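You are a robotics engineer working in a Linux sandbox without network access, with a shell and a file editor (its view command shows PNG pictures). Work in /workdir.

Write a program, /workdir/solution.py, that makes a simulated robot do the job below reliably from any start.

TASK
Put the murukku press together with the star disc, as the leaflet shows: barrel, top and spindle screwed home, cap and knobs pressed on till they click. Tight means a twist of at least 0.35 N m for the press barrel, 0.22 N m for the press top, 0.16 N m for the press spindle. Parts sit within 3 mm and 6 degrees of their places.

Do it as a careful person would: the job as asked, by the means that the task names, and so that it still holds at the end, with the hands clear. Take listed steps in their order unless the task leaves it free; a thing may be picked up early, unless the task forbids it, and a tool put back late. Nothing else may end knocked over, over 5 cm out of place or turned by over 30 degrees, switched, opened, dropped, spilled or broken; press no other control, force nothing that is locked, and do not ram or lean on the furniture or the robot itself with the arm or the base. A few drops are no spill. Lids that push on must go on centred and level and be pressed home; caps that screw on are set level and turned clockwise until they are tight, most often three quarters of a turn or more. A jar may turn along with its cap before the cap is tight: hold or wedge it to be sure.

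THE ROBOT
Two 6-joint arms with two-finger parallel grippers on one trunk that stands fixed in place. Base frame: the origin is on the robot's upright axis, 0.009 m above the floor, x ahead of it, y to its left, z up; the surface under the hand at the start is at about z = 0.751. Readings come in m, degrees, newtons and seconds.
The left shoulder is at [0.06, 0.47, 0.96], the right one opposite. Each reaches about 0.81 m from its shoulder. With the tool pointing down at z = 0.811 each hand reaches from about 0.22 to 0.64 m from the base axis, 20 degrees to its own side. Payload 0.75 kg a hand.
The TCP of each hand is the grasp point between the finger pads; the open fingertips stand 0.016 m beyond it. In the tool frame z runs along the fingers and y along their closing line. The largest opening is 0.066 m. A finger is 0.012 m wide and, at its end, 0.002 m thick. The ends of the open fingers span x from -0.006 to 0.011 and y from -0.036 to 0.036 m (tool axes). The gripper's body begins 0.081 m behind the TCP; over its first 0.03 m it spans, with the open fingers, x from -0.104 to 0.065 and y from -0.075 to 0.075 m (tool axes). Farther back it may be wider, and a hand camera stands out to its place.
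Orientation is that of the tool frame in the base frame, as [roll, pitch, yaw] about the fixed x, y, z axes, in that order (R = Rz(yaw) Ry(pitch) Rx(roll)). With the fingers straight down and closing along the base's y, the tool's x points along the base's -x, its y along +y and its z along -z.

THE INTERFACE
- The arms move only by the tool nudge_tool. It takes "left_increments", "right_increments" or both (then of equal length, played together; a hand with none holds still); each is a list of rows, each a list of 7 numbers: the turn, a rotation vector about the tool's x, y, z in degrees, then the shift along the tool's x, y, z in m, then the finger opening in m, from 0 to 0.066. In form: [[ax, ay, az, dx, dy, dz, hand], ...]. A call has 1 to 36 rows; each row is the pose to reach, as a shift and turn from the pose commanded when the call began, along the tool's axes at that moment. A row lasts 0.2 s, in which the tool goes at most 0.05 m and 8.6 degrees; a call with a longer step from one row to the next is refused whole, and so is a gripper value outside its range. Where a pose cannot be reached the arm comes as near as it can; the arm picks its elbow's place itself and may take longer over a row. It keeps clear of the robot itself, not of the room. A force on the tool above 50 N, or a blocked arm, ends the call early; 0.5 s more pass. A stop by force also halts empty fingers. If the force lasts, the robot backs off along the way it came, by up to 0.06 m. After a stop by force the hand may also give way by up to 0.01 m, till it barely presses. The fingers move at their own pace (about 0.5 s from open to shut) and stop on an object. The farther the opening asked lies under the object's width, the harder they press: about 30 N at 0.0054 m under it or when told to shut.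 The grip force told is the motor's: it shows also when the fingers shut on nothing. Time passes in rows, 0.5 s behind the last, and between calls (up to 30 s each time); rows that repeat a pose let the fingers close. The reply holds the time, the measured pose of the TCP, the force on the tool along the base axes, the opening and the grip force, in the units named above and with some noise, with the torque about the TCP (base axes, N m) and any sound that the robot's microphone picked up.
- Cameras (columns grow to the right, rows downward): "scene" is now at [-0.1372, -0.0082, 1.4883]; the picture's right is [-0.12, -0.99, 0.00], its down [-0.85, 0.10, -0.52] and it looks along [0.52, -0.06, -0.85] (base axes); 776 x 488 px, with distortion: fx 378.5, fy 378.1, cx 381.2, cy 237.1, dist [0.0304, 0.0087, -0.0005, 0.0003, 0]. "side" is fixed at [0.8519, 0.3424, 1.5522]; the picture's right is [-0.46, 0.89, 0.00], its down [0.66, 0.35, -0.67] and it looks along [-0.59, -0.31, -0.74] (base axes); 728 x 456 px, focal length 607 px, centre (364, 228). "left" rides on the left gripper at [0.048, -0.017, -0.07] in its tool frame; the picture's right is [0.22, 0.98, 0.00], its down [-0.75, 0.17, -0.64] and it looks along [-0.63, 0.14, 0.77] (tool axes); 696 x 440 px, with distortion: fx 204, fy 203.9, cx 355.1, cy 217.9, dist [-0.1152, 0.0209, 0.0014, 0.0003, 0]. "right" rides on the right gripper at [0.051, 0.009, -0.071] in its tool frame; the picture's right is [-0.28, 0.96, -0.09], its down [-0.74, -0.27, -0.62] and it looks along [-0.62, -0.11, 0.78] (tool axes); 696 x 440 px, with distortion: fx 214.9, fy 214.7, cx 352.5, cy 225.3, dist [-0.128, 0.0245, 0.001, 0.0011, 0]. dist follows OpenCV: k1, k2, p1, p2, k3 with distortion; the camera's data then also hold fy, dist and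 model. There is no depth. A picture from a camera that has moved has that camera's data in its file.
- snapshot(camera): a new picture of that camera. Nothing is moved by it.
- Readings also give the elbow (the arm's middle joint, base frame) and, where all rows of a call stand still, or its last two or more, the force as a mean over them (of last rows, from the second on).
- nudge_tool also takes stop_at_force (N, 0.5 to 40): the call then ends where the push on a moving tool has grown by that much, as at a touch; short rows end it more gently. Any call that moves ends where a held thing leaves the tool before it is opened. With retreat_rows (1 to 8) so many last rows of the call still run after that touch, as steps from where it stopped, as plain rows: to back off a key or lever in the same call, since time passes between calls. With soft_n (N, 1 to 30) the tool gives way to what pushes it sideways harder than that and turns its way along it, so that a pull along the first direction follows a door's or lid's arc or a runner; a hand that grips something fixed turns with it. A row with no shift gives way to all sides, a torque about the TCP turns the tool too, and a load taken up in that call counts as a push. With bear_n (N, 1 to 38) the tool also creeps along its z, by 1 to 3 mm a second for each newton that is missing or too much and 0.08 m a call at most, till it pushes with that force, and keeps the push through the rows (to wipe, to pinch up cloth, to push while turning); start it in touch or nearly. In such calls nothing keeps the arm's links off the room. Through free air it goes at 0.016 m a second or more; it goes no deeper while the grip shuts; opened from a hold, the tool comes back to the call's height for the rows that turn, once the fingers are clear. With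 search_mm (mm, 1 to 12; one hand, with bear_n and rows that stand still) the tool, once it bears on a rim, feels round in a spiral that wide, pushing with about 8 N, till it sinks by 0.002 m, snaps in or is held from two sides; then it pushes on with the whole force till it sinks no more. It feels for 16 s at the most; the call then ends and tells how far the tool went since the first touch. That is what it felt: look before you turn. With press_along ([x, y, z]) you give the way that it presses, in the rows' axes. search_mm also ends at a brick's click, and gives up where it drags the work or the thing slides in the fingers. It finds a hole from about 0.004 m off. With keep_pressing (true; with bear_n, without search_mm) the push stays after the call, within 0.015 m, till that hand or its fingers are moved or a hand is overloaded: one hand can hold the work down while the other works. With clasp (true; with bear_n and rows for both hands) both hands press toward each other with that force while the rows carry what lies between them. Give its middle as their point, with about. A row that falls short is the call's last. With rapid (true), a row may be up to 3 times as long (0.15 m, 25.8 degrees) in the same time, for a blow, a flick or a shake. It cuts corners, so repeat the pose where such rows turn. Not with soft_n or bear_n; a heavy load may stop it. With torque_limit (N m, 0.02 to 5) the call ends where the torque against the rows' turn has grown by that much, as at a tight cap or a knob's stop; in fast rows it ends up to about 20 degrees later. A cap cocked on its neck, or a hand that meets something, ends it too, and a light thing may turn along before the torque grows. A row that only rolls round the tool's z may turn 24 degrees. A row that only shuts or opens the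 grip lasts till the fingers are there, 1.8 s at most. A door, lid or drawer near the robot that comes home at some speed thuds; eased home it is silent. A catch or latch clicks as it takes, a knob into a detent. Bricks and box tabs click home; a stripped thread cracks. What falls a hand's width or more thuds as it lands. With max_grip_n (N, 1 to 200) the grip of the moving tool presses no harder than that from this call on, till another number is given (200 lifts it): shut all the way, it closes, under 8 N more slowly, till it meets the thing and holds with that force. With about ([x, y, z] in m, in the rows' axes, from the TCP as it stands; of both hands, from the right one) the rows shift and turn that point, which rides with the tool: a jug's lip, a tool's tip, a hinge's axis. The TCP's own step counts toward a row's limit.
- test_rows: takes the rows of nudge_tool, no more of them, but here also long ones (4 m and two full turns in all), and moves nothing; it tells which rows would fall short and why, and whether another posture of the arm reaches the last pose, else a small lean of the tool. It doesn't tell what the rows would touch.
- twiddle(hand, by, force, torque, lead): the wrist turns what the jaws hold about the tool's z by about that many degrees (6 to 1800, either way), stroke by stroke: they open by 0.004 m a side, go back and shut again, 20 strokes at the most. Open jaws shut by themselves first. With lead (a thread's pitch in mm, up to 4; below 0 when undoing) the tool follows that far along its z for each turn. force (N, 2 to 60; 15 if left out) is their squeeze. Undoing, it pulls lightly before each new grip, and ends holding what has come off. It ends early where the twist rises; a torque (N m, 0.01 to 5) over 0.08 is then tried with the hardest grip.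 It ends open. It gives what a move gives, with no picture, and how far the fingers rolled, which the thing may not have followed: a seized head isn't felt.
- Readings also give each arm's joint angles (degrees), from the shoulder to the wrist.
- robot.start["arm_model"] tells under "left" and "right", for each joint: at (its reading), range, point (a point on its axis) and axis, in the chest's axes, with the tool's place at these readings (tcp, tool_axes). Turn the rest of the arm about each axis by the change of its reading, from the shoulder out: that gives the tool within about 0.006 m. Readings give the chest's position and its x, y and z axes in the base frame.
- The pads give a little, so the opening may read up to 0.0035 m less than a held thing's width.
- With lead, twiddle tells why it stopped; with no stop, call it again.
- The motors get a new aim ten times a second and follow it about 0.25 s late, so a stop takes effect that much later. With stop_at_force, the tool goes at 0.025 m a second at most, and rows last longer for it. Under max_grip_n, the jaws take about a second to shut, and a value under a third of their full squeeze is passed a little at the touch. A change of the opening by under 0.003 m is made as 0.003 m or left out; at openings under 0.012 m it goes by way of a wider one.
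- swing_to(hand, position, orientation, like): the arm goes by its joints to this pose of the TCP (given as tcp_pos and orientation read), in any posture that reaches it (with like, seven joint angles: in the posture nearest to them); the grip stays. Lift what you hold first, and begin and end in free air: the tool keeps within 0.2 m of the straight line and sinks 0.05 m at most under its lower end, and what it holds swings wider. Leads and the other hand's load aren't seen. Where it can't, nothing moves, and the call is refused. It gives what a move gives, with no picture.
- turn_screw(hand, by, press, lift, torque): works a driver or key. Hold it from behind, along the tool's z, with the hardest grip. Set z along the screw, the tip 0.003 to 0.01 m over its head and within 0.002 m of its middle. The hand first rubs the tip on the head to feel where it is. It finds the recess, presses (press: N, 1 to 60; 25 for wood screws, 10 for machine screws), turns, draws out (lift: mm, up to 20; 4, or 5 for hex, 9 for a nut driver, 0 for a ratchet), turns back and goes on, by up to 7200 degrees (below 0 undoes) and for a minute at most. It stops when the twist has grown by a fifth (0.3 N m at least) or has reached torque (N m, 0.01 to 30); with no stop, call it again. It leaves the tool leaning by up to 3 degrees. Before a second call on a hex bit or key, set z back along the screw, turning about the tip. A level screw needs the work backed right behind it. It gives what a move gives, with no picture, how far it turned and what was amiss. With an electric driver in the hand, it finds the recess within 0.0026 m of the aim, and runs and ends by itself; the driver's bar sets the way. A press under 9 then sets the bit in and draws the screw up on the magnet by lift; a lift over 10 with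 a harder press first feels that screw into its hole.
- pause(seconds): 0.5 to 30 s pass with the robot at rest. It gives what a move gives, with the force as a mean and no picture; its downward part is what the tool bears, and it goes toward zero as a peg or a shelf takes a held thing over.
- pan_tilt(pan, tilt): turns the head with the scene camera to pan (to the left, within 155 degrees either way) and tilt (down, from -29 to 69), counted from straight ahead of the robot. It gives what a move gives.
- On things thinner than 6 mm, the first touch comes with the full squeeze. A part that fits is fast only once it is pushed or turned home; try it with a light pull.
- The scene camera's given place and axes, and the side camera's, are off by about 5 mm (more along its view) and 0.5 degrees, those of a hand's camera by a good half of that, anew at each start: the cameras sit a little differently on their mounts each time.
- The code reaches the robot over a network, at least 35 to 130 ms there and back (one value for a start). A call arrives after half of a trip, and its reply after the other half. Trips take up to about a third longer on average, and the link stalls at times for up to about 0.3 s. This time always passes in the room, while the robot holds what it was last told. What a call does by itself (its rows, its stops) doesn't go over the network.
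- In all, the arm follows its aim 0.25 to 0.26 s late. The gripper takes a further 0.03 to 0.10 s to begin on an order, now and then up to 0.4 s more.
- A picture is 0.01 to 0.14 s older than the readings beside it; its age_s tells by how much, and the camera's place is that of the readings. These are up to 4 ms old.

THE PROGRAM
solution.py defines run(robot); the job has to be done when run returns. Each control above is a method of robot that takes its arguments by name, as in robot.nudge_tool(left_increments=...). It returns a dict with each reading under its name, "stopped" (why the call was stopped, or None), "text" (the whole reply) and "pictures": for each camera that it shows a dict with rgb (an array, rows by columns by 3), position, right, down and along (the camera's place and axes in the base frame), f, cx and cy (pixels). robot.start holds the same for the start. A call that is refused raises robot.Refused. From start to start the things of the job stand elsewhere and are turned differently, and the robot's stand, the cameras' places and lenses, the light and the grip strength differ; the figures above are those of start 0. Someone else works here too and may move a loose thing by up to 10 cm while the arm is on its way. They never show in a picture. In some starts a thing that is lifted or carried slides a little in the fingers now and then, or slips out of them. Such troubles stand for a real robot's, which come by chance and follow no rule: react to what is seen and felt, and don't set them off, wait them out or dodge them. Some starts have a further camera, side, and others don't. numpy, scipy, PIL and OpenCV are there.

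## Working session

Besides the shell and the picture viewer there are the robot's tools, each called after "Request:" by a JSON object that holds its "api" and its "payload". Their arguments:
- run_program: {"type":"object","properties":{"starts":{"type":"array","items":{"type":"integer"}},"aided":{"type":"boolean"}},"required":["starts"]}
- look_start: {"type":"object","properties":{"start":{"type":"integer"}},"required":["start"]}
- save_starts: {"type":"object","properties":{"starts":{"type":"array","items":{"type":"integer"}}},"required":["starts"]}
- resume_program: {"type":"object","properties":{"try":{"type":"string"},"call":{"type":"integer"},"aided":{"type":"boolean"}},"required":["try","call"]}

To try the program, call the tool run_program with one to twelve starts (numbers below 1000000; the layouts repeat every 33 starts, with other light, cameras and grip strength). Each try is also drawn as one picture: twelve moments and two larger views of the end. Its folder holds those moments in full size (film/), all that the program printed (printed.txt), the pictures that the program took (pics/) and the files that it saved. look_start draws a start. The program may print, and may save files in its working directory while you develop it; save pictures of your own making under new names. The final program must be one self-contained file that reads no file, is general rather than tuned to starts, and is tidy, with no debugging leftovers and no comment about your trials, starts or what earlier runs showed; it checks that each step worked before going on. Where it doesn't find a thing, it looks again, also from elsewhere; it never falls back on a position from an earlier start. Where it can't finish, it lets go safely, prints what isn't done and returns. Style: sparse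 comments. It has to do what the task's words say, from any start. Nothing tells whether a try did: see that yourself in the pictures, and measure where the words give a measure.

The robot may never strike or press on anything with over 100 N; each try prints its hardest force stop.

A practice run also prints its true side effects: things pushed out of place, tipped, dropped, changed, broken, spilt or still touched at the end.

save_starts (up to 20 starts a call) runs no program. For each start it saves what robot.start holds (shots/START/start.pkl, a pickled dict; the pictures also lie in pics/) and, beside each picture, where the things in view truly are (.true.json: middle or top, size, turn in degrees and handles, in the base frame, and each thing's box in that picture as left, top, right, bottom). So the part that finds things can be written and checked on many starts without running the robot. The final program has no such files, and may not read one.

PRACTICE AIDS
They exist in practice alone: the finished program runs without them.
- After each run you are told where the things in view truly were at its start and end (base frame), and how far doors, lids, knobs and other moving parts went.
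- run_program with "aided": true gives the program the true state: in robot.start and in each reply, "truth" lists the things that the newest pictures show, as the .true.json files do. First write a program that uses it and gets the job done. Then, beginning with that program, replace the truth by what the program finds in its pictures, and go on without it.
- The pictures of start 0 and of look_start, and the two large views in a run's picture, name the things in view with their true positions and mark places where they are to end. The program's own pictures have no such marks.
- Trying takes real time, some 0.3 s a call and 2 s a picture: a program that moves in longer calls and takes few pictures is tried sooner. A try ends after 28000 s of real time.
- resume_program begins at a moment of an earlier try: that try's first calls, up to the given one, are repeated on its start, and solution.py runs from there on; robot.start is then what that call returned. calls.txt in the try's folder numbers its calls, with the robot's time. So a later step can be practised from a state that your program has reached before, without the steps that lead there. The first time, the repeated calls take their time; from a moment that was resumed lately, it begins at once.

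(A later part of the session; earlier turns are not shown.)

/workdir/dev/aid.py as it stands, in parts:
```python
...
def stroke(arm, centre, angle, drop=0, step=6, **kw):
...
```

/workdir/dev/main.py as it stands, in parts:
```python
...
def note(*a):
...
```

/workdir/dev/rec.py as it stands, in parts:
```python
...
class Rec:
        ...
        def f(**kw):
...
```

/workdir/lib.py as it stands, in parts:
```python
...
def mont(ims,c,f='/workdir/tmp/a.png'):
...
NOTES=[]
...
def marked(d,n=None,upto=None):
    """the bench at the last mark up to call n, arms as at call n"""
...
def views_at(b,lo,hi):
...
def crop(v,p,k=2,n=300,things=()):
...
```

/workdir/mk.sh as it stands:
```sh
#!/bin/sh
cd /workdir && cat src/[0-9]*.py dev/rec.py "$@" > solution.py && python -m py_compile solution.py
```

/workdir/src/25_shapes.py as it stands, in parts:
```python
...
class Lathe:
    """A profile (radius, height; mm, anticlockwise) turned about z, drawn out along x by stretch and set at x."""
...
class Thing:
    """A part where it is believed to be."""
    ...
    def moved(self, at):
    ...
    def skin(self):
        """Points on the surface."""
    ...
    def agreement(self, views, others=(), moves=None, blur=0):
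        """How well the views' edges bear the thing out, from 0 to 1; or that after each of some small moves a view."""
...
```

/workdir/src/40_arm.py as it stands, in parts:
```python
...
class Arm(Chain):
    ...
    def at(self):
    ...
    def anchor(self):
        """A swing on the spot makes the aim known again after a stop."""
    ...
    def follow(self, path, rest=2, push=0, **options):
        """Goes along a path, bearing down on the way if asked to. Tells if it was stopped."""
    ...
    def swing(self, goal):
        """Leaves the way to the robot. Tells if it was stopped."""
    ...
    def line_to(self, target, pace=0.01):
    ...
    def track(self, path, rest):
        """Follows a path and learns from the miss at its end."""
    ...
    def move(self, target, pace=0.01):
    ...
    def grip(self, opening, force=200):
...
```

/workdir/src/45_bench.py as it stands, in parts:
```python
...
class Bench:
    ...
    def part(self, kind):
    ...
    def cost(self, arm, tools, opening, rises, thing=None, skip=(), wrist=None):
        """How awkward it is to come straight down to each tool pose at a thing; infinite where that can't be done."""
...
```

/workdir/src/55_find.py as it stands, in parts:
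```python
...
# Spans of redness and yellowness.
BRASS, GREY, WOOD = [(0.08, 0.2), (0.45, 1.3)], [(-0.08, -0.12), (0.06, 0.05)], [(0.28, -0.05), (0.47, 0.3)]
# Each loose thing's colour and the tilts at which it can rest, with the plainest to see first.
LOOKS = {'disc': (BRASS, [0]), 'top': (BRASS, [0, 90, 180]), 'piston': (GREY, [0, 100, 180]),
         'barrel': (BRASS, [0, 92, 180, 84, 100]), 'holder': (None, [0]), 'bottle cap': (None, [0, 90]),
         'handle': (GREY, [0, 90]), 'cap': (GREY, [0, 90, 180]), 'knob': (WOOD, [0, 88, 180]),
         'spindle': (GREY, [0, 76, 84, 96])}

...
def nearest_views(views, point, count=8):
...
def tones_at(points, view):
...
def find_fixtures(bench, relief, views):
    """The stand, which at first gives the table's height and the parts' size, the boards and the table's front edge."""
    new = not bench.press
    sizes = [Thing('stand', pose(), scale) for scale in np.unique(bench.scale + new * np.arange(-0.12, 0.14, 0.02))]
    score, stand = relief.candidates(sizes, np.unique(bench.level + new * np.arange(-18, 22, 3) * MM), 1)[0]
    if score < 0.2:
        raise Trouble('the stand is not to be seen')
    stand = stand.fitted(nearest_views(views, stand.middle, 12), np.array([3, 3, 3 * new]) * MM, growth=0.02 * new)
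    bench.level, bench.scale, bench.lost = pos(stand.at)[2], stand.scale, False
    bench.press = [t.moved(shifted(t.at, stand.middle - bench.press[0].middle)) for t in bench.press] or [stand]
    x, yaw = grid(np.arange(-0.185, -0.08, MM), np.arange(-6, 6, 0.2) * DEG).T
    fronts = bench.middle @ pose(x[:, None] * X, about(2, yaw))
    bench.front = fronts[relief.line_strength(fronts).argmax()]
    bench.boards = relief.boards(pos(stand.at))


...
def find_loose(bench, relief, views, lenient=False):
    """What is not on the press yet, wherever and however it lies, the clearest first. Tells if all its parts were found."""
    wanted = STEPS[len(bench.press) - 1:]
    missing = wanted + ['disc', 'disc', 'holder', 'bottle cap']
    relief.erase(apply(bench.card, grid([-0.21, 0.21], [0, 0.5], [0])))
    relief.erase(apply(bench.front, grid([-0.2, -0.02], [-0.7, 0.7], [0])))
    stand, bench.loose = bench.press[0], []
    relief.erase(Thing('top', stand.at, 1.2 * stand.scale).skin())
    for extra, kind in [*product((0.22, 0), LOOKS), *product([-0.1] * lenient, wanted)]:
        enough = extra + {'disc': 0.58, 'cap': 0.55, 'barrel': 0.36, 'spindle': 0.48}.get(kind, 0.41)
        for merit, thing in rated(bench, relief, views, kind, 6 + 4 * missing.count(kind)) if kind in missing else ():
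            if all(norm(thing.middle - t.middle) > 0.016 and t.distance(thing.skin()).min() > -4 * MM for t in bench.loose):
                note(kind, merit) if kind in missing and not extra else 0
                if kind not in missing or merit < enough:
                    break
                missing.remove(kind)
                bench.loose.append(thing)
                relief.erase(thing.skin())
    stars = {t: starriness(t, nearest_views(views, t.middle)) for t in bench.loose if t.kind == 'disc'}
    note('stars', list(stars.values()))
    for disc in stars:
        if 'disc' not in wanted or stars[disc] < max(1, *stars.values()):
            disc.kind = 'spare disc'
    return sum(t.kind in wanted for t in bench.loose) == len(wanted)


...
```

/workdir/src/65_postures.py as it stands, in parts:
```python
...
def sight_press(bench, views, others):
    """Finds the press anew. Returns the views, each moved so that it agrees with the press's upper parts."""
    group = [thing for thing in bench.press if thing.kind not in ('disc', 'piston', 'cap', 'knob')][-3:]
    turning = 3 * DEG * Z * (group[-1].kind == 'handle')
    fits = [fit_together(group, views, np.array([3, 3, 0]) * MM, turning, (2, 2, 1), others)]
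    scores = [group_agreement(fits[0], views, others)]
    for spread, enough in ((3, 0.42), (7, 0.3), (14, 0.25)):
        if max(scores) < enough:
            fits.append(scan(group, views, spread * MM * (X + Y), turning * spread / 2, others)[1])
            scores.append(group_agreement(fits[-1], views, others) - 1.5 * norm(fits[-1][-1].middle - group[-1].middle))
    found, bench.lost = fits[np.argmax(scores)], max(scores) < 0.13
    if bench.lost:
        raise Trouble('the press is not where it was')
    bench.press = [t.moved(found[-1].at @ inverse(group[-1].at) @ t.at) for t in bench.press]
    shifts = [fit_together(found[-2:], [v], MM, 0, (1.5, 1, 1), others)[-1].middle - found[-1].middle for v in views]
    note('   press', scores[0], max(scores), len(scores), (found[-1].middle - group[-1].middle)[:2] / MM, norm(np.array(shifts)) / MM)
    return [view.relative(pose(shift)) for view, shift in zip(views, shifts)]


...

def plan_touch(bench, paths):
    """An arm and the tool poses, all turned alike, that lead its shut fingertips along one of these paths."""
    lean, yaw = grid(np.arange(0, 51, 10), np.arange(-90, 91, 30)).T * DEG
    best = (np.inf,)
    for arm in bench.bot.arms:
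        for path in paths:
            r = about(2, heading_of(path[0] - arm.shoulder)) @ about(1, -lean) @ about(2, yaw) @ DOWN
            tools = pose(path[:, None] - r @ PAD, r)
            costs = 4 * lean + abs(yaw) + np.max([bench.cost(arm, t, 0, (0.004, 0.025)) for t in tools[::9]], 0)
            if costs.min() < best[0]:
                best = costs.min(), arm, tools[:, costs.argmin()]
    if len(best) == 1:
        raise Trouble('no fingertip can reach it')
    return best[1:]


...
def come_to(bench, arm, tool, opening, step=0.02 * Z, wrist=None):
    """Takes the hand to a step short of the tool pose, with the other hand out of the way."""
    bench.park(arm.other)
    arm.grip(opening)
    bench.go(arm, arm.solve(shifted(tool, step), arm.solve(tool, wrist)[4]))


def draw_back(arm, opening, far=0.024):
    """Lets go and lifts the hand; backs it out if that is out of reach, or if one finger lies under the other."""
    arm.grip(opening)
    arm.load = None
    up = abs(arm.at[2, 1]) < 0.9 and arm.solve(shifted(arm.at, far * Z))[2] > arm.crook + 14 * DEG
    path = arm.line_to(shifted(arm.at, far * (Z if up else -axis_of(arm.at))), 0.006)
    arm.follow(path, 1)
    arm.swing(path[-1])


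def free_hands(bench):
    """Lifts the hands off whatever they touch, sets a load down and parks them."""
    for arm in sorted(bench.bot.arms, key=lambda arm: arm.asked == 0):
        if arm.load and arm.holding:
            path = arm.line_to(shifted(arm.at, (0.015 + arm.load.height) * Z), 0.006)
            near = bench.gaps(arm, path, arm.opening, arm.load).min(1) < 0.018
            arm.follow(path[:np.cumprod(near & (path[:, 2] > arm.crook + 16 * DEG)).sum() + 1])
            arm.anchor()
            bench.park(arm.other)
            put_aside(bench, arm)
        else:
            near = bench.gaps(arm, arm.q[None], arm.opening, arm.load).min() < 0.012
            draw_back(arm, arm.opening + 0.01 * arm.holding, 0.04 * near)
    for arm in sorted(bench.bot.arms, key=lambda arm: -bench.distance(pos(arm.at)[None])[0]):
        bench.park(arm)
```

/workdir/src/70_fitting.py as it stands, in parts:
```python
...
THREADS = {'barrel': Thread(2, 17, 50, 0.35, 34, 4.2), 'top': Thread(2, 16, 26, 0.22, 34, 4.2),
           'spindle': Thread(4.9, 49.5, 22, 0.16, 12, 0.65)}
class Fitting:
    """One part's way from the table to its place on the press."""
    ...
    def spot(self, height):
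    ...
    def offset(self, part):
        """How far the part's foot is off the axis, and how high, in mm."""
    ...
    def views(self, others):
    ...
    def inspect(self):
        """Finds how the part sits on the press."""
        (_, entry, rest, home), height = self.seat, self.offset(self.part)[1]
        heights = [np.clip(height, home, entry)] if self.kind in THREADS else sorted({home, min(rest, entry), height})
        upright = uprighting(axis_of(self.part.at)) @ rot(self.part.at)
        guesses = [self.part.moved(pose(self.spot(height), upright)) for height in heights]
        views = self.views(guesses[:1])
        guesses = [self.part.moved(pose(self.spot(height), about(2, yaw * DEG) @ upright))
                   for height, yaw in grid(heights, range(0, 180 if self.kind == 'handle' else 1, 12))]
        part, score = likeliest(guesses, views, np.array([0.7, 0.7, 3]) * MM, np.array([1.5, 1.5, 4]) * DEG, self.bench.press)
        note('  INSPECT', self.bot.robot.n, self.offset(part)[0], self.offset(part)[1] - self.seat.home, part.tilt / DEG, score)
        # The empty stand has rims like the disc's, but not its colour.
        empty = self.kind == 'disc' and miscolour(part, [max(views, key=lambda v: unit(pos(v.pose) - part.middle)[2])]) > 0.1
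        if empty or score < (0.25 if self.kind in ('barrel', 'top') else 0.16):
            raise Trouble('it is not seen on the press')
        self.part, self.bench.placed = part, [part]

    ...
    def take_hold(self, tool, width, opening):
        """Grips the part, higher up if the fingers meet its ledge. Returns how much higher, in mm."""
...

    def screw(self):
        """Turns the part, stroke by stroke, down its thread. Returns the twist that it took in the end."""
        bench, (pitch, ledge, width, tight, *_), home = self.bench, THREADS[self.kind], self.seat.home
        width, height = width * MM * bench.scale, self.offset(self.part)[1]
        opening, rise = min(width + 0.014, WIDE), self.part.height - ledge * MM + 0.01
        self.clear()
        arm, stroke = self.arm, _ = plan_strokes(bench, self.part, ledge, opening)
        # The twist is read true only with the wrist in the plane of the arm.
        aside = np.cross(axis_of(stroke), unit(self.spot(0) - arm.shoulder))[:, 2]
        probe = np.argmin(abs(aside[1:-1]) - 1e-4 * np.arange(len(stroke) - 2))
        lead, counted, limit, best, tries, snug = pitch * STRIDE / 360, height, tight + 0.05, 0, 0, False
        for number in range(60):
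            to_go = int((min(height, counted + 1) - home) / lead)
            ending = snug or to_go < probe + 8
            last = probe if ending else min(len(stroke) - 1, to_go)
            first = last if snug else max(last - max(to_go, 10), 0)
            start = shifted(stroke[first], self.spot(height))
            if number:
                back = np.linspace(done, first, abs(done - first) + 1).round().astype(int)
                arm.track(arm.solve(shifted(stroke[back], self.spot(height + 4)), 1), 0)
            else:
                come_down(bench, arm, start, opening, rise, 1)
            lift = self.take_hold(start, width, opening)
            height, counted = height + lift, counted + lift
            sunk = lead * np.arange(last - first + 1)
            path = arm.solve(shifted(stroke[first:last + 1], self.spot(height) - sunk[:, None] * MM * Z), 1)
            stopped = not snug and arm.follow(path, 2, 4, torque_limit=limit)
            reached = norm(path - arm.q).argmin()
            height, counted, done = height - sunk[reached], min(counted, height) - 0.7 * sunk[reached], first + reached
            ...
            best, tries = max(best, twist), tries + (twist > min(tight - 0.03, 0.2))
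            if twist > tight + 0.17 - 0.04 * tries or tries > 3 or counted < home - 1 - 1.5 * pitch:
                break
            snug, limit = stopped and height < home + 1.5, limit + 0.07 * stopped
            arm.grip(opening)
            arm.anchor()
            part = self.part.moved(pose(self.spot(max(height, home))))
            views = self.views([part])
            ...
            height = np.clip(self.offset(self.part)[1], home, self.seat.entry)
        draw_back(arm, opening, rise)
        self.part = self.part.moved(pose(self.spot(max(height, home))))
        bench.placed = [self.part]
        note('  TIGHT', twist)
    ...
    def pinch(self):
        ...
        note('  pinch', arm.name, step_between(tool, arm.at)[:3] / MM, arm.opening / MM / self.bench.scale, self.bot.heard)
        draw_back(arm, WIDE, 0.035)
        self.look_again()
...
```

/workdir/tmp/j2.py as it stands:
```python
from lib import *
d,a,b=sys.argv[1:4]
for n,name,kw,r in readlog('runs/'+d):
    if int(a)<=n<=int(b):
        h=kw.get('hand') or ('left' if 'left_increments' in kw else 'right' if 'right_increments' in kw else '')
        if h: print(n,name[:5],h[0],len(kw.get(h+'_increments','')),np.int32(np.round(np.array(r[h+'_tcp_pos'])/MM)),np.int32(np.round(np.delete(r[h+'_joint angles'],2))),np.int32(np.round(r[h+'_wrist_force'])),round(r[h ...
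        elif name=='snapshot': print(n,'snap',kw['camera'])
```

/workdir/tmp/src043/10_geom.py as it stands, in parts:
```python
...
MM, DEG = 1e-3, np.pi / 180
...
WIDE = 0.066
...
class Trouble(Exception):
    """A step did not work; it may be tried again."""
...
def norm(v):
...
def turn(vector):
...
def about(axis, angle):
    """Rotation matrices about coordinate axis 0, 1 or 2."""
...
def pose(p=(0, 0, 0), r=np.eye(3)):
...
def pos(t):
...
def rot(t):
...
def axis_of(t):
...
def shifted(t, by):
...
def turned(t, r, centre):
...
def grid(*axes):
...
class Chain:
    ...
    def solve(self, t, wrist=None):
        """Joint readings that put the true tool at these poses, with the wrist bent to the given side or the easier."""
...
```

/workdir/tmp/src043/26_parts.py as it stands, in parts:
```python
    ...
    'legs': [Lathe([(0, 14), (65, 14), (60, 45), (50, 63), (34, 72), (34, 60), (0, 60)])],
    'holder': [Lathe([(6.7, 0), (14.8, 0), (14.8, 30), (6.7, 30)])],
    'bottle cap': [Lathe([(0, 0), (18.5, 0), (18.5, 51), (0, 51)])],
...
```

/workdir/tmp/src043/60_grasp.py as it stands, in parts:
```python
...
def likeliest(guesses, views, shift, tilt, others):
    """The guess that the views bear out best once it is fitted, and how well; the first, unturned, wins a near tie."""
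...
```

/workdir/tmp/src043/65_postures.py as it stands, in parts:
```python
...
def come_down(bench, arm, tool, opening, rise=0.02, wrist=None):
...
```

```bash
cd /workdir; cat > tmp/e46.py <<'EOF'
from tmp.ed import *
sub('65', '''def plan_touch(bench, paths):
''', '''def plan_entry(bench, arm, tools, opening, far):
    """The one of these tool poses at which the fingers get round the part most easily, and the step out from there."""
    slants = np.array([0, -25, 25, -50, 50])[:, None] * DEG
    steps = far * (np.cos(slants[..., None]) * Z + np.sin(slants[..., None]) * np.cross(rot(tools)[..., 1], Z))
    costs = [sum(bench.cost(arm, shifted(tools, share * step), opening, [0], wrist=1) for share in (0.3, 0.6, 1)) for step in steps]
    slant, k = divmod(np.argmin(costs + abs(slants) + 0.01 * np.arange(len(tools))), len(tools))
    note('  entry', k, slants[slant] / DEG, costs[slant][k])
    return k, steps[slant, k]


def plan_touch(bench, paths):
''')
fun('65', 'draw_back', '''
def draw_back(arm, opening, step=0.024 * Z):
    arm.grip(opening)
    arm.load = None
    path = arm.line_to(shifted(arm.at, step), 0.006)
    arm.follow(path, 1)
    arm.swing(path[-1])
''')
sub('65', """            draw_back(arm, arm.opening + 0.01 * arm.holding, 0.04 * near)
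""", """            way = Z if abs(arm.at[2, 1]) < 0.9 else -axis_of(arm.at)
            draw_back(arm, arm.opening + 0.01 * arm.holding, 0.04 * near * way)
""")
sub('70', "draw_back(arm, WIDE, 0.035)", "draw_back(arm, WIDE, -0.035 * axis_of(tool))")
sub('70', '''    def screw(self):
''', '''    def straddle(self, stroke, height, opening, far):
        """Brings the open fingers round the part. Returns where in the stroke they are, and the step out from there."""
        tools = shifted(stroke, self.spot(height + 4))
        entry, way_out = plan_entry(self.bench, self.arm, tools, opening, far)
        come_to(self.bench, self.arm, tools[entry], opening, way_out, 1)
        self.views([self.part])
        target = shifted(stroke[entry], self.spot(height + 4))
        self.arm.move(target)
        if norm(pos(self.arm.at) - pos(target)) > 9 * MM:
            raise Trouble('the fingers do not get round it')
        return entry, way_out

    def turn_hand(self, stroke, first, last, height):
        steps = np.linspace(first, last, abs(last - first) + 1).round().astype(int)
        self.arm.track(self.arm.solve(shifted(stroke[steps], self.spot(height + 4)), 1), 0)

    def screw(self):
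''')
sub('70', """        opening, rise = min(width + 0.014, WIDE), self.part.height - ledge * MM + 0.01
""", """        opening = min(width + 0.014, WIDE)
""")
sub('70', """        # The twist is read true""", """        entry, way_out = done, _ = self.straddle(stroke, height, opening, self.part.height - ledge * MM + 0.006)
        # The twist is read true""")
sub('70', """            start = shifted(stroke[first], self.spot(height))
            if number:
                back = np.linspace(done, first, abs(done - first) + 1).round().astype(int)
                arm.track(arm.solve(shifted(stroke[back], self.spot(height + 4)), 1), 0)
            else:
                come_down(bench, arm, start, opening, rise, 1)
            lift = self.take_hold(start, width, opening)
""", """            self.turn_hand(stroke, done, first, height)
            lift = self.take_hold(shifted(stroke[first], self.spot(height)), width, opening)
""")
sub('70', """            if twist > tight + 0.17 - 0.04 * tries or tries > 3 or counted < home - 1 - 1.5 * pitch:
                break
            snug, limit = stopped and height < home + 1.5, limit + 0.07 * stopped
            arm.grip(opening)
            arm.anchor()
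""", """            arm.grip(opening)
            arm.anchor()
            if twist > tight + 0.17 - 0.04 * tries or tries > 3 or counted < home - 1 - 1.5 * pitch:
                break
            snug, limit = stopped and height < home + 1.5, limit + 0.07 * stopped
""")
sub('70', """        draw_back(arm, opening, rise)
""", """        self.turn_hand(stroke, done, entry, height)
        draw_back(arm, opening, way_out)
""")
EOF
PYTHONPATH=. python tmp/e46.py; ./show 043_start27 'watch\|down\|   press\|settled\|twist\|push' | sed -n '25,75p'
```

```text
 likeliest 0 0.516 0.516 0.352 [-0. -0.2 0. ]
 likeliest 0 0.528 0.528 0.384 [-0.1 0. -0.1]
 at [ 0.4 -0.1 0.6] 2.4
 grip -1.06
STOPPED 144 stopped (left hand): the arm was blocked; the commanded pose is now th
 likeliest 3 0.401 0.454 0.104 [-0.3 0.6 -0.6]
 load 157 [-0. 1.4 20.2] 1.08
 likeliest 0 0.408 0.408 0.382 [0.4 0.4 0.6]
 load 160 [ 0.2 -0.9 5.4] 0.467
 likeliest 0 0.43 0.43 0.432 [-0.4 -0.1 -0.2]
 load 173 [-0.2 -0.6 -4.4] 0.183
 likeliest 0 0.411 0.411 0.414 [-0.7 -1. 0.2]
 INSPECT 179 1.14 5.74 0 0.411
 strokes right 120 24
TROUBLE 210 the fingers did not close on it
 likeliest 0 0.245 0.245 0.247 [ 0.4 -2. -6.9]
 INSPECT 227 1.98 -0.918 0 0.245
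barrel 0.208
knob 0.618
knob 0.573
stars (0.528 0.14)
FOUND False 306
barrel 0.218
knob 0.619
knob 0.56
stars (0.711 0.153)
FOUND False 382
TROUBLE 382 it is not to be seen
barrel 0.0906
knob 0.606
knob 0.527
stars (0.204 0.22)
FOUND False 462
barrel 0.0408
knob 0.551
knob 0.549
stars (0.151 0.27)
FOUND False 537
TROUBLE 537 it is not to be seen
TROUBLE 543 it is not to be seen
TROUBLE 549 it is not to be seen
TROUBLE 555 it is not to be seen
TROUBLE 561 it is not to be seen
 say('====', kind); Fitting(bench, kind).carry_out(); mark(bench, kind) File "solution.py", line 2206, in carry_out raise Trouble(f'the {self.kind} could not be fitted') <run_path>.Trouble: the barrel could not be fitted 
```

```bash
cd /workdir; cat > tmp/b19.py <<'EOF'
from lib import *
b=marked('043_start27',227); f=Fitting(b,'barrel'); b.loose=[t for t in b.loose if t.kind!='barrel']
V=views_at(b,222,227); print([v.n for v in V])
g=Thing('barrel',pose(f.spot(72)),b.scale); V=sight_press(b,V,[g]); print(NOTES[-1])
for tl in ([8,16],[12,24],[10],[15]):
    t0=time.time(); G=[g.moved(pose(f.spot(f.seat.entry),turn(t*DEG*about(2,h*DEG)[:,0]))) for t,h in grid(tl,range(0,360,60))]
    p,s=likeliest(G,V,3*MM,4*DEG,b.press); print(tl,s,p.tilt/DEG,f.offset(p),time.time()-t0)
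mont([crop(v,g.middle,2,420,[p]) for v in V],2)
EOF
./py tmp/b19.py; ./py tmp/j2.py 043_start27 141 147
```

```text
[226, 227]
('   press', np.float64(0.020970353640031313), np.float64(0.39055953986190806), 3, array([15.99,  5.84]), array([0.96, 0.55]))
[8, 16] 0.4301451929658598 18.943450868966032 (np.float64(4.862942611473778), np.float64(74.65802131232236)) 6.887898206710815
[12, 24] 0.42664137534754254 18.504040119550254 (np.float64(4.595301187751356), np.float64(74.51850764957837)) 7.704467535018921
[10] 0.4263193155542727 18.677730371424452 (np.float64(4.725990628048964), np.float64(74.55573234550575)) 3.774857521057129
[15] 0.42408045220062424 18.51996565902712 (np.float64(4.609030373883758), np.float64(74.52117384882135)) 3.5588998794555664
141 nudge l 2 [585 278 808] [19 54 51  2 77 88] [-2  0  2] 66  
142 nudge l 2 [585 278 807] [19 54 51  2 77 88] [-2  2  8] 50  
143 nudge l 9 [584 278 848] [19 52 48  2 83 88] [  3  -2 -10] 50  
144 swing l 0 [566 285 900] [19 52 39  2 99 89] [ 8 -3 -2] 50  stopped (left hand): the arm was blocked; the commanded pose
145 swing l 0 [566 285 901] [19 52 39  2 99 89] [ 3 -2 -3] 50  
146 nudge l 3 [548 293 958] [ 19  45  40   2 105  89] [20 -7 -2] 50  
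147 swing l 0 [547 293 958] [ 19  45  40   2 105  89] [ 1  1 -8] 50  
```

View /workdir/tmp/a.png

```text
The path /workdir/tmp/a.png does not exist. Please provide a valid path.
```

```bash
cd /workdir; cat > tmp/e47.py <<'EOF'
from tmp.ed import *
sub('70', """        note('  INSPECT',""", """        if score < 0.33 and self.kind in THREADS:
            cocked = [part.moved(pose(self.spot(entry), about(2, yaw * DEG) @ about(0, 15 * DEG))) for yaw in range(0, 360, 60)]
            other = likeliest(cocked, views, 3 * MM, 4 * DEG, self.bench.press)
            part, score = other if other[1] > score + 0.1 else (part, score)
        note('  INSPECT',""")
sub('55', """    x, yaw = grid(np.arange(-0.185""", """    near = nearest_views(views, bench.press[-1].middle)
    turns = [[t.moved(turned(t.at, r, stand.middle)) for t in bench.press] for r in about(2, np.arange(0, 360, 2.5) * DEG)]
    bench.press = max(turns, key=lambda press: sum(t.agreement(near) for t in press if t.kind in ('handle', 'knob')))
    x, yaw = grid(np.arange(-0.185""")
sub('65', """    note('   press', scores[0],""", """    note('   press', found[-1].kind, found[-1].agreement(views, others), scores[0],""")
sub('26', """    'holder': [""", """    'peg': [Lathe([(0, 0), (12, 0), (12, 9), (0, 9)])],
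    'holder': [""")
sub('55', """'cap': (GREY, [0, 90, 180]), 'knob': (WOOD, [0, 88, 180]),
""", """'cap': (GREY, [0, 90, 180]), 'peg': (WOOD, [0]), 'knob': (WOOD, [0, 88, 180]),
""")
sub('55', """['disc', 'disc', 'holder', 'bottle cap']
""", """['disc', 'disc', 'holder', 'bottle cap'] + ['peg'] * ('disc' not in wanted)
""")
EOF
PYTHONPATH=. python tmp/e47.py; for d in runs/04[0-3]_*; do echo $d $(grep -h "^MARK\|^FOUND" $d/out.txt | awk '{printf "%s:%s ", substr($2,1,3), $3}' | grep -o "[a-z]*:[0-9]* \(\(Tru\|Fal\):[0-9]* \)\+" ); done | grep ":"
```

```text
runs/040_start10 sur:93 Tru:187 dis:217 Tru:311 top:610 Fal:706 Fal:782 Fal:863 Fal:938
runs/040_start13 dis:127 Tru:223 bar:326 Fal:422 Fal:496 pis:547 Tru:643 top:746 Fal:866 Fal:943 Fal:1025 Fal:1099
runs/040_start15 sur:92 Tru:187 top:511 Tru:606 spi:728 Tru:820 han:883 Tru:977
runs/040_start19 sur:92 Tru:188
runs/040_start37 sur:92 Tru:187 dis:242 Tru:411 Tru:494
runs/040_start41 sur:92 Tru:187 bar:337 Fal:438 Fal:512 Tru:594 pis:673 Tru:773 han:1097 Tru:1192
runs/040_start42 sur:93 Tru:188 top:576 Tru:669 kno:1040 Tru:1125
runs/040_start43 sur:92 Tru:186 Fal:301 Tru:380 Tru:475 dis:634 Tru:727 top:1037 Fal:1134 Fal:1208 Fal:1288 Fal:1362
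runs/040_start44 sur:92 Fal:186 Fal:260 Fal:359 Fal:433 Fal:514 Fal:588
runs/040_start45 al:91 Tru:168 dis:200 Fal:296 Fal:372 Fal:453 Fal:527
runs/040_start46 sur:92 Tru:190 Tru:287
runs/040_start47 pis:311 Tru:405 top:534 Tru:628 cap:840 Tru:947
runs/041_start33 sur:92 Tru:188
runs/041_start34 sur:93 Fal:191 Fal:266 dis:324 Fal:398 Fal:477 Fal:557 Fal:634
runs/041_start35 bar:237 Tru:333 han:820 Tru:907
runs/041_start36 dis:129 Tru:216 spi:898 Tru:980
runs/041_start38 sur:92 Fal:187 Tru:261
runs/041_start39 sur:92 Tru:187
runs/041_start50 sur:92 Tru:188
runs/041_start51 al:91 Tru:165 han:721 Tru:901 Tru:1052 Tru:1411
runs/041_start70 sur:92 Tru:187
runs/041_start79 sur:93 Tru:185
runs/042_start50 spi:812 Tru:906 Tru:1022
runs/042_start51 spi:591 Tru:687
runs/042_start73 sur:92 Tru:186 top:544 Tru:637
runs/042_start77 top:435 Tru:605 Tru:704 Fal:810 Tru:885
runs/042_start78 kno:863 Fal:940 Tru:1016
runs/042_start80 top:422 Tru:518
runs/043_start20 spi:531 Fal:631 Fal:709 kno:891 Fal:968 Tru:1044
runs/043_start26 bar:285 Tru:366
runs/043_start27 dis:125 Fal:306 Fal:382 Fal:462 Fal:537
runs/043_start29 top:451 Tru:565 kno:864 Tru:978 Tru:1138 Fal:1283 Fal:1360 Fal:1441 Fal:1518
runs/043_start30 pis:305 Tru:398 kno:841 Tru:925
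runs/043_start31 al:91 Fal:166 Tru:241 spi:711 Tru:795 han:868 Tru:952
```

```bash
cd /workdir; (./py tmp/fs.py 043_start29 864 1065 1138 peg knob | cut -c1-110 | grep "^  \|True\|False" ; ./py tmp/fs.py 043_start20 891 895 968 peg knob | cut -c1-110| grep "^  \|True\|False") > tmp/o1 & (./py tmp/fs.py 043_start30 841 850 925 peg knob | cut -c1-110| grep "^  \|True\|False"; ./py tmp/fs.py 042_start78 863 866 940 peg knob | cut -c1-110| grep "^  \|True\|False") > tmp/o2; wait; cat tmp/o1 tmp/o2
```

```text
   peg [270.06 170.46 764.05] 0 sc 0.74 ag 0.72 col 0.13 afl -3.3 => 0.96
   knob [271.88 175.08 762.04] 88 sc 0.27 ag 0.42 col 0.14 afl 3.2 => 0.38
   knob [271.88 175.08 762.04] 88 sc 0.27 ag 0.42 col 0.14 afl 3.2 => 0.38
False
   peg [343.15  93.35 767.8 ] 0 sc 0.45 ag 0.48 col 0.17 afl -3.5 => 0.49
   knob [343.44  93.61 765.12] 0 sc 0.28 ag 0.41 col 0.17 afl 10.4 => 0.32
   peg [343.15  93.35 767.8 ] 0 sc 0.45 ag 0.48 col 0.17 afl -3.5 => 0.49
False
   peg [354.57  53.43 771.17] 0 sc 0.48 ag 0.51 col 0.12 afl -3.2 => 0.62
   peg [ 295.04 -110.53  764.36] 0 sc 0.46 ag 0.42 col 0.05 afl -3.2 => 0.62
   peg [330.91   2.83 761.53] 0 sc 0.25 ag 0.30 col 0.05 afl 6.5 => 0.37
   peg [ 295.03 -123.37  763.57] 0 sc 0.24 ag 0.22 col 0.04 afl -4.0 => 0.30
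   peg [330.94 160.75 761.32] 0 sc 0.23 ag 0.26 col 0.05 afl 6.7 => 0.32
   peg [330.95 -53.69 759.75] 0 sc 0.22 ag 0.27 col 0.05 afl 8.2 => 0.33
   knob [ 294.81 -115.42  770.54] 79 sc 0.41 ag 0.63 col 0.04 afl -3.8 => 0.82
   knob [354.95  53.16 771.01] 0 sc 0.36 ag 0.43 col 0.12 afl 8.4 => 0.46
   knob [359.17  54.95 771.33] 97 sc 0.32 ag 0.35 col 0.12 afl 4.7 => 0.36
   knob [360.26  58.58 772.05] 90 sc 0.29 ag 0.34 col 0.12 afl 3.2 => 0.33
   knob [358.49  57.52 772.35] 85 sc 0.28 ag 0.36 col 0.12 afl 2.4 => 0.36
   knob [ 295.1  -107.3   774.92] 0 sc 0.27 ag 0.34 col 0.04 afl -3.9 => 0.44
   knob [ 294.53 -115.94  770.22] 91 sc 0.27 ag 0.33 col 0.04 afl -3.3 => 0.43
   knob [ 295.12 -109.56  781.76] 86 sc 0.27 ag 0.30 col 0.04 afl 7.4 => 0.40
   peg [354.57  53.43 771.17] 0 sc 0.48 ag 0.51 col 0.12 afl -3.2 => 0.62
   peg [330.91   2.83 761.53] 0 sc 0.25 ag 0.30 col 0.05 afl 6.5 => 0.37
   peg [330.94 160.75 761.32] 0 sc 0.23 ag 0.26 col 0.05 afl 6.7 => 0.32
   peg [330.95 -53.69 759.75] 0 sc 0.22 ag 0.27 col 0.05 afl 8.2 => 0.33
   peg [330.83  97.3  761.4 ] 0 sc 0.22 ag 0.28 col 0.04 afl 6.6 => 0.36
True
   peg [362.85 247.12 778.51] 0 sc 0.49 ag 0.40 col 0.11 afl -3.5 => 0.52
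   peg [ 464.46 -271.05  770.63] 0 sc 0.32 ag 0.37 col 0.02 afl 3.4 => 0.53
   peg [328.7  349.13 770.94] 0 sc 0.24 ag 0.22 col 0.04 afl 3.1 => 0.30
   peg [ 464.69 -282.88  778.47] 0 sc 0.19 ag 0.19 col 0.00 afl -3.6 => 0.31
   knob [364.7  247.68 780.46] 0 sc 0.40 ag 0.31 col 0.11 afl 4.8 => 0.37
   knob [ 465.51 -275.92  774.35] 87 sc 0.35 ag 0.27 col 0.00 afl 6.5 => 0.47
   knob [367.35 251.81 775.26] 87 sc 0.28 ag 0.31 col 0.11 afl 5.6 => 0.31
   knob [ 460.01 -272.1   772.87] 93 sc 0.27 ag 0.31 col 0.00 afl 8.6 => 0.48
   knob [ 464.56 -275.8   790.82] 85 sc 0.26 ag 0.19 col 0.00 afl 2.1 => 0.35
   knob [ 458.95 -285.65  782.65] 86 sc 0.23 ag 0.22 col 0.00 afl -2.0 => 0.36
   peg [362.85 247.12 778.51] 0 sc 0.49 ag 0.40 col 0.11 afl -3.5 => 0.52
   peg [ 464.46 -271.05  770.63] 0 sc 0.32 ag 0.37 col 0.02 afl 3.4 => 0.53
   peg [328.7  349.13 770.94] 0 sc 0.24 ag 0.22 col 0.04 afl 3.1 => 0.30
   peg [ 464.69 -282.88  778.47] 0 sc 0.19 ag 0.19 col 0.00 afl -3.6 => 0.31
   knob [ 465.51 -275.92  774.35] 87 sc 0.35 ag 0.27 col 0.00 afl 6.5 => 0.47
   knob [ 460.01 -272.1   772.87] 93 sc 0.27 ag 0.31 col 0.00 afl 8.6 => 0.48
   knob [ 464.56 -275.8   790.82] 85 sc 0.26 ag 0.19 col 0.00 afl 2.1 => 0.35
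   knob [ 458.95 -285.65  782.65] 86 sc 0.23 ag 0.22 col 0.00 afl -2.0 => 0.36
False
```

```bash
cd /workdir; cat > tmp/b20.py <<'EOF'
from lib import *
for d,m,lo,hi,P in (('043_start29',864,1065,1138,[(270,170.5,764)]),('043_start20',891,895,968,[(343.2,93.4,767.8)]),('043_start30',841,850,925,[(354.6,53.4,771.2),(295,-110.5,764.4)]),('042_start78',863,866,940,[(362.9,247.1,778.5),(464.5,-271,770.6)])):
    b=marked(d,m); V=views_at(b,lo,hi)
    for p in P:
        t=Thing('peg',pose(np.array(p)*MM-4.5*MM*Z),b.scale); pts=t.middle+.6*(t.skin()-t.middle)
        print(d,np.median(-np.diff(np.vstack([tones_at(pts,v)-v.chain.white for v in nearest_views(V,t.middle)])),0))
    if d=='042_start78': mont([crop(v,np.array(p)*MM,4,200) for p in P for v in nearest_views(V,np.array(p)*MM)[:5]],5)
EOF
./py tmp/b20.py
```

```text
043_start29 [0.15 0.22]
043_start20 [0.11 0.22]
043_start30 [0.16 0.3 ]
043_start30 [0.23 0.17]
042_start78 [0.17 0.29]
042_start78 [0.26 0.15]
```

View /workdir/tmp/a.png

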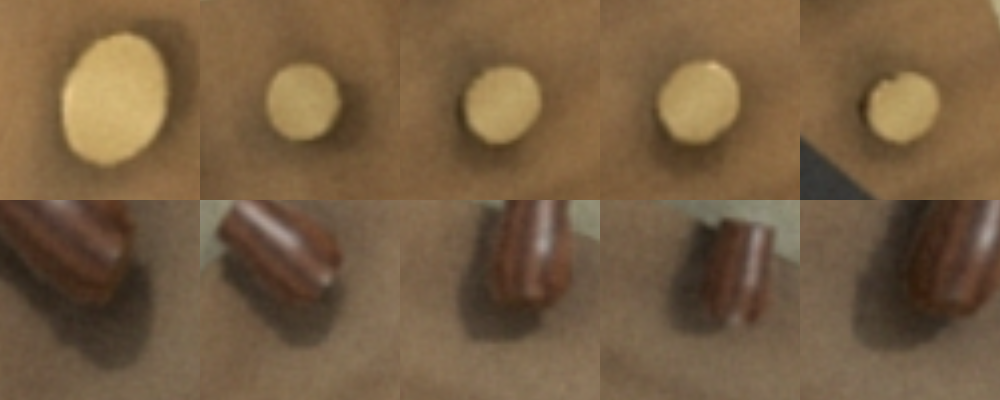

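```bash
cd /workdir; cat > tmp/e48.py <<'EOF'
from tmp.ed import *
sub('55', """BRASS, GREY, WOOD = [(0.08, 0.2), (0.45, 1.3)], [(-0.08, -0.12), (0.06, 0.05)], [(0.28, -0.05), (0.47, 0.3)]
""", """BRASS, GREY = [(0.08, 0.2), (0.45, 1.3)], [(-0.08, -0.12), (0.06, 0.05)]
WOOD, PALE_WOOD = [(0.28, -0.05), (0.47, 0.3)], [(0.08, 0.21), (0.18, 0.4)]
""")
sub('55', "'peg': (WOOD, [0])", "'peg': (PALE_WOOD, [0])")
EOF
PYTHONPATH=. python tmp/e48.py; ./py tmp/b17.py | tail -2; cat > tmp/b21.py <<'EOF'
from lib import *
import glob
A=[]
for d in ['043_start29','043_start20','043_start21','043_start22','043_start23','043_start26','043_start28','043_start30','042_start78','042_start80','042_start50']:
    M=[(l.split()[1],int(l.split()[2])) for l in open('runs/%s/out.txt'%d) if l.startswith('MARK')]; 
    N=[int(l.split()[1]) for l in open('runs/%s/out.txt'%d) if l.split()[:1] in (['load'],['INSPECT'])]
    h=[n for k,n in M if k=='handle'][0]; o=[]; last=None
    for n in N:
        if n<h: continue
        m=max(k for _,k in M if k<=n)
        if m!=last: b=marked(d,n); last=m; o.append('|')
        V=views_at(b,n-2,n)
        try: sight_press(b,V,[]); o.append('%d'%(100*NOTES[-1][2]))
        except Trouble: o.append('lost')
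    print(d,*o)
EOF
./py tmp/b21.py
```

```text
3.513384189398821 20
[np.float64(0.7207316414840208), np.float64(0.3889806762126643)]
043_start29 | 39 37 32 37 | 30 35 24 32 30 | lost lost lost lost lost lost lost lost lost
043_start20 | 32 28 32 31 | 39 41 33 38 34 | 36 32 22 32 32
043_start21 | 31 32 30 31 | 27 27 25 22 30 | 19 19 10 10 32
043_start22 | 39 33 32 34 | 41 40 35 36 | 35 35 34 30
043_start23 | 31 23 32 24 | 34 30 31 34 39 35 | 22 29 30 25 28 26
043_start26 | 39 39 39 40 | 30 32 38 28 28 | 23 19 21 13 25
043_start28 | 38 39 42 41 | 35 35 23 30 27 | 28 27 25 28 30
043_start30 | 42 42 42 42 | 36 35 22 34 29 35 | 37 32 28 25 27
042_start78 | 41 35 36 37 36 36 33 | 26 23 23 20 30 | 25 25 17 19 26
042_start80 | 44 44 40 42 | 29 31 27 28 29 | 33 31 23 27 32
042_start50 | 39 31 33 36 36 | 40 34 35 33 34 32 | 30 23 19 20 31
```

```bash
cd /workdir; PYTHONPATH=. python - <<'EOF'
from tmp.ed import *
sub('65', """    note('   press', found[-1].kind, found[-1].agreement(views, others), scores[0],""", """    note('   press', scores[0],""")
EOF
./mk.sh dev/main.py && rm -rf tmp/src044 && cp -r src tmp/src044; ls runs | cut -c1-3 | uniq | tr '\n' ' '; du -sh runs
```

```text
002 003 004 005 006 007 008 009 010 011 012 013 014 015 016 017 018 019 020 021 022 023 024 025 026 027 028 029 030 031 032 033 034 035 036 037 038 039 040 041 042 043 9.0G	runs
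```

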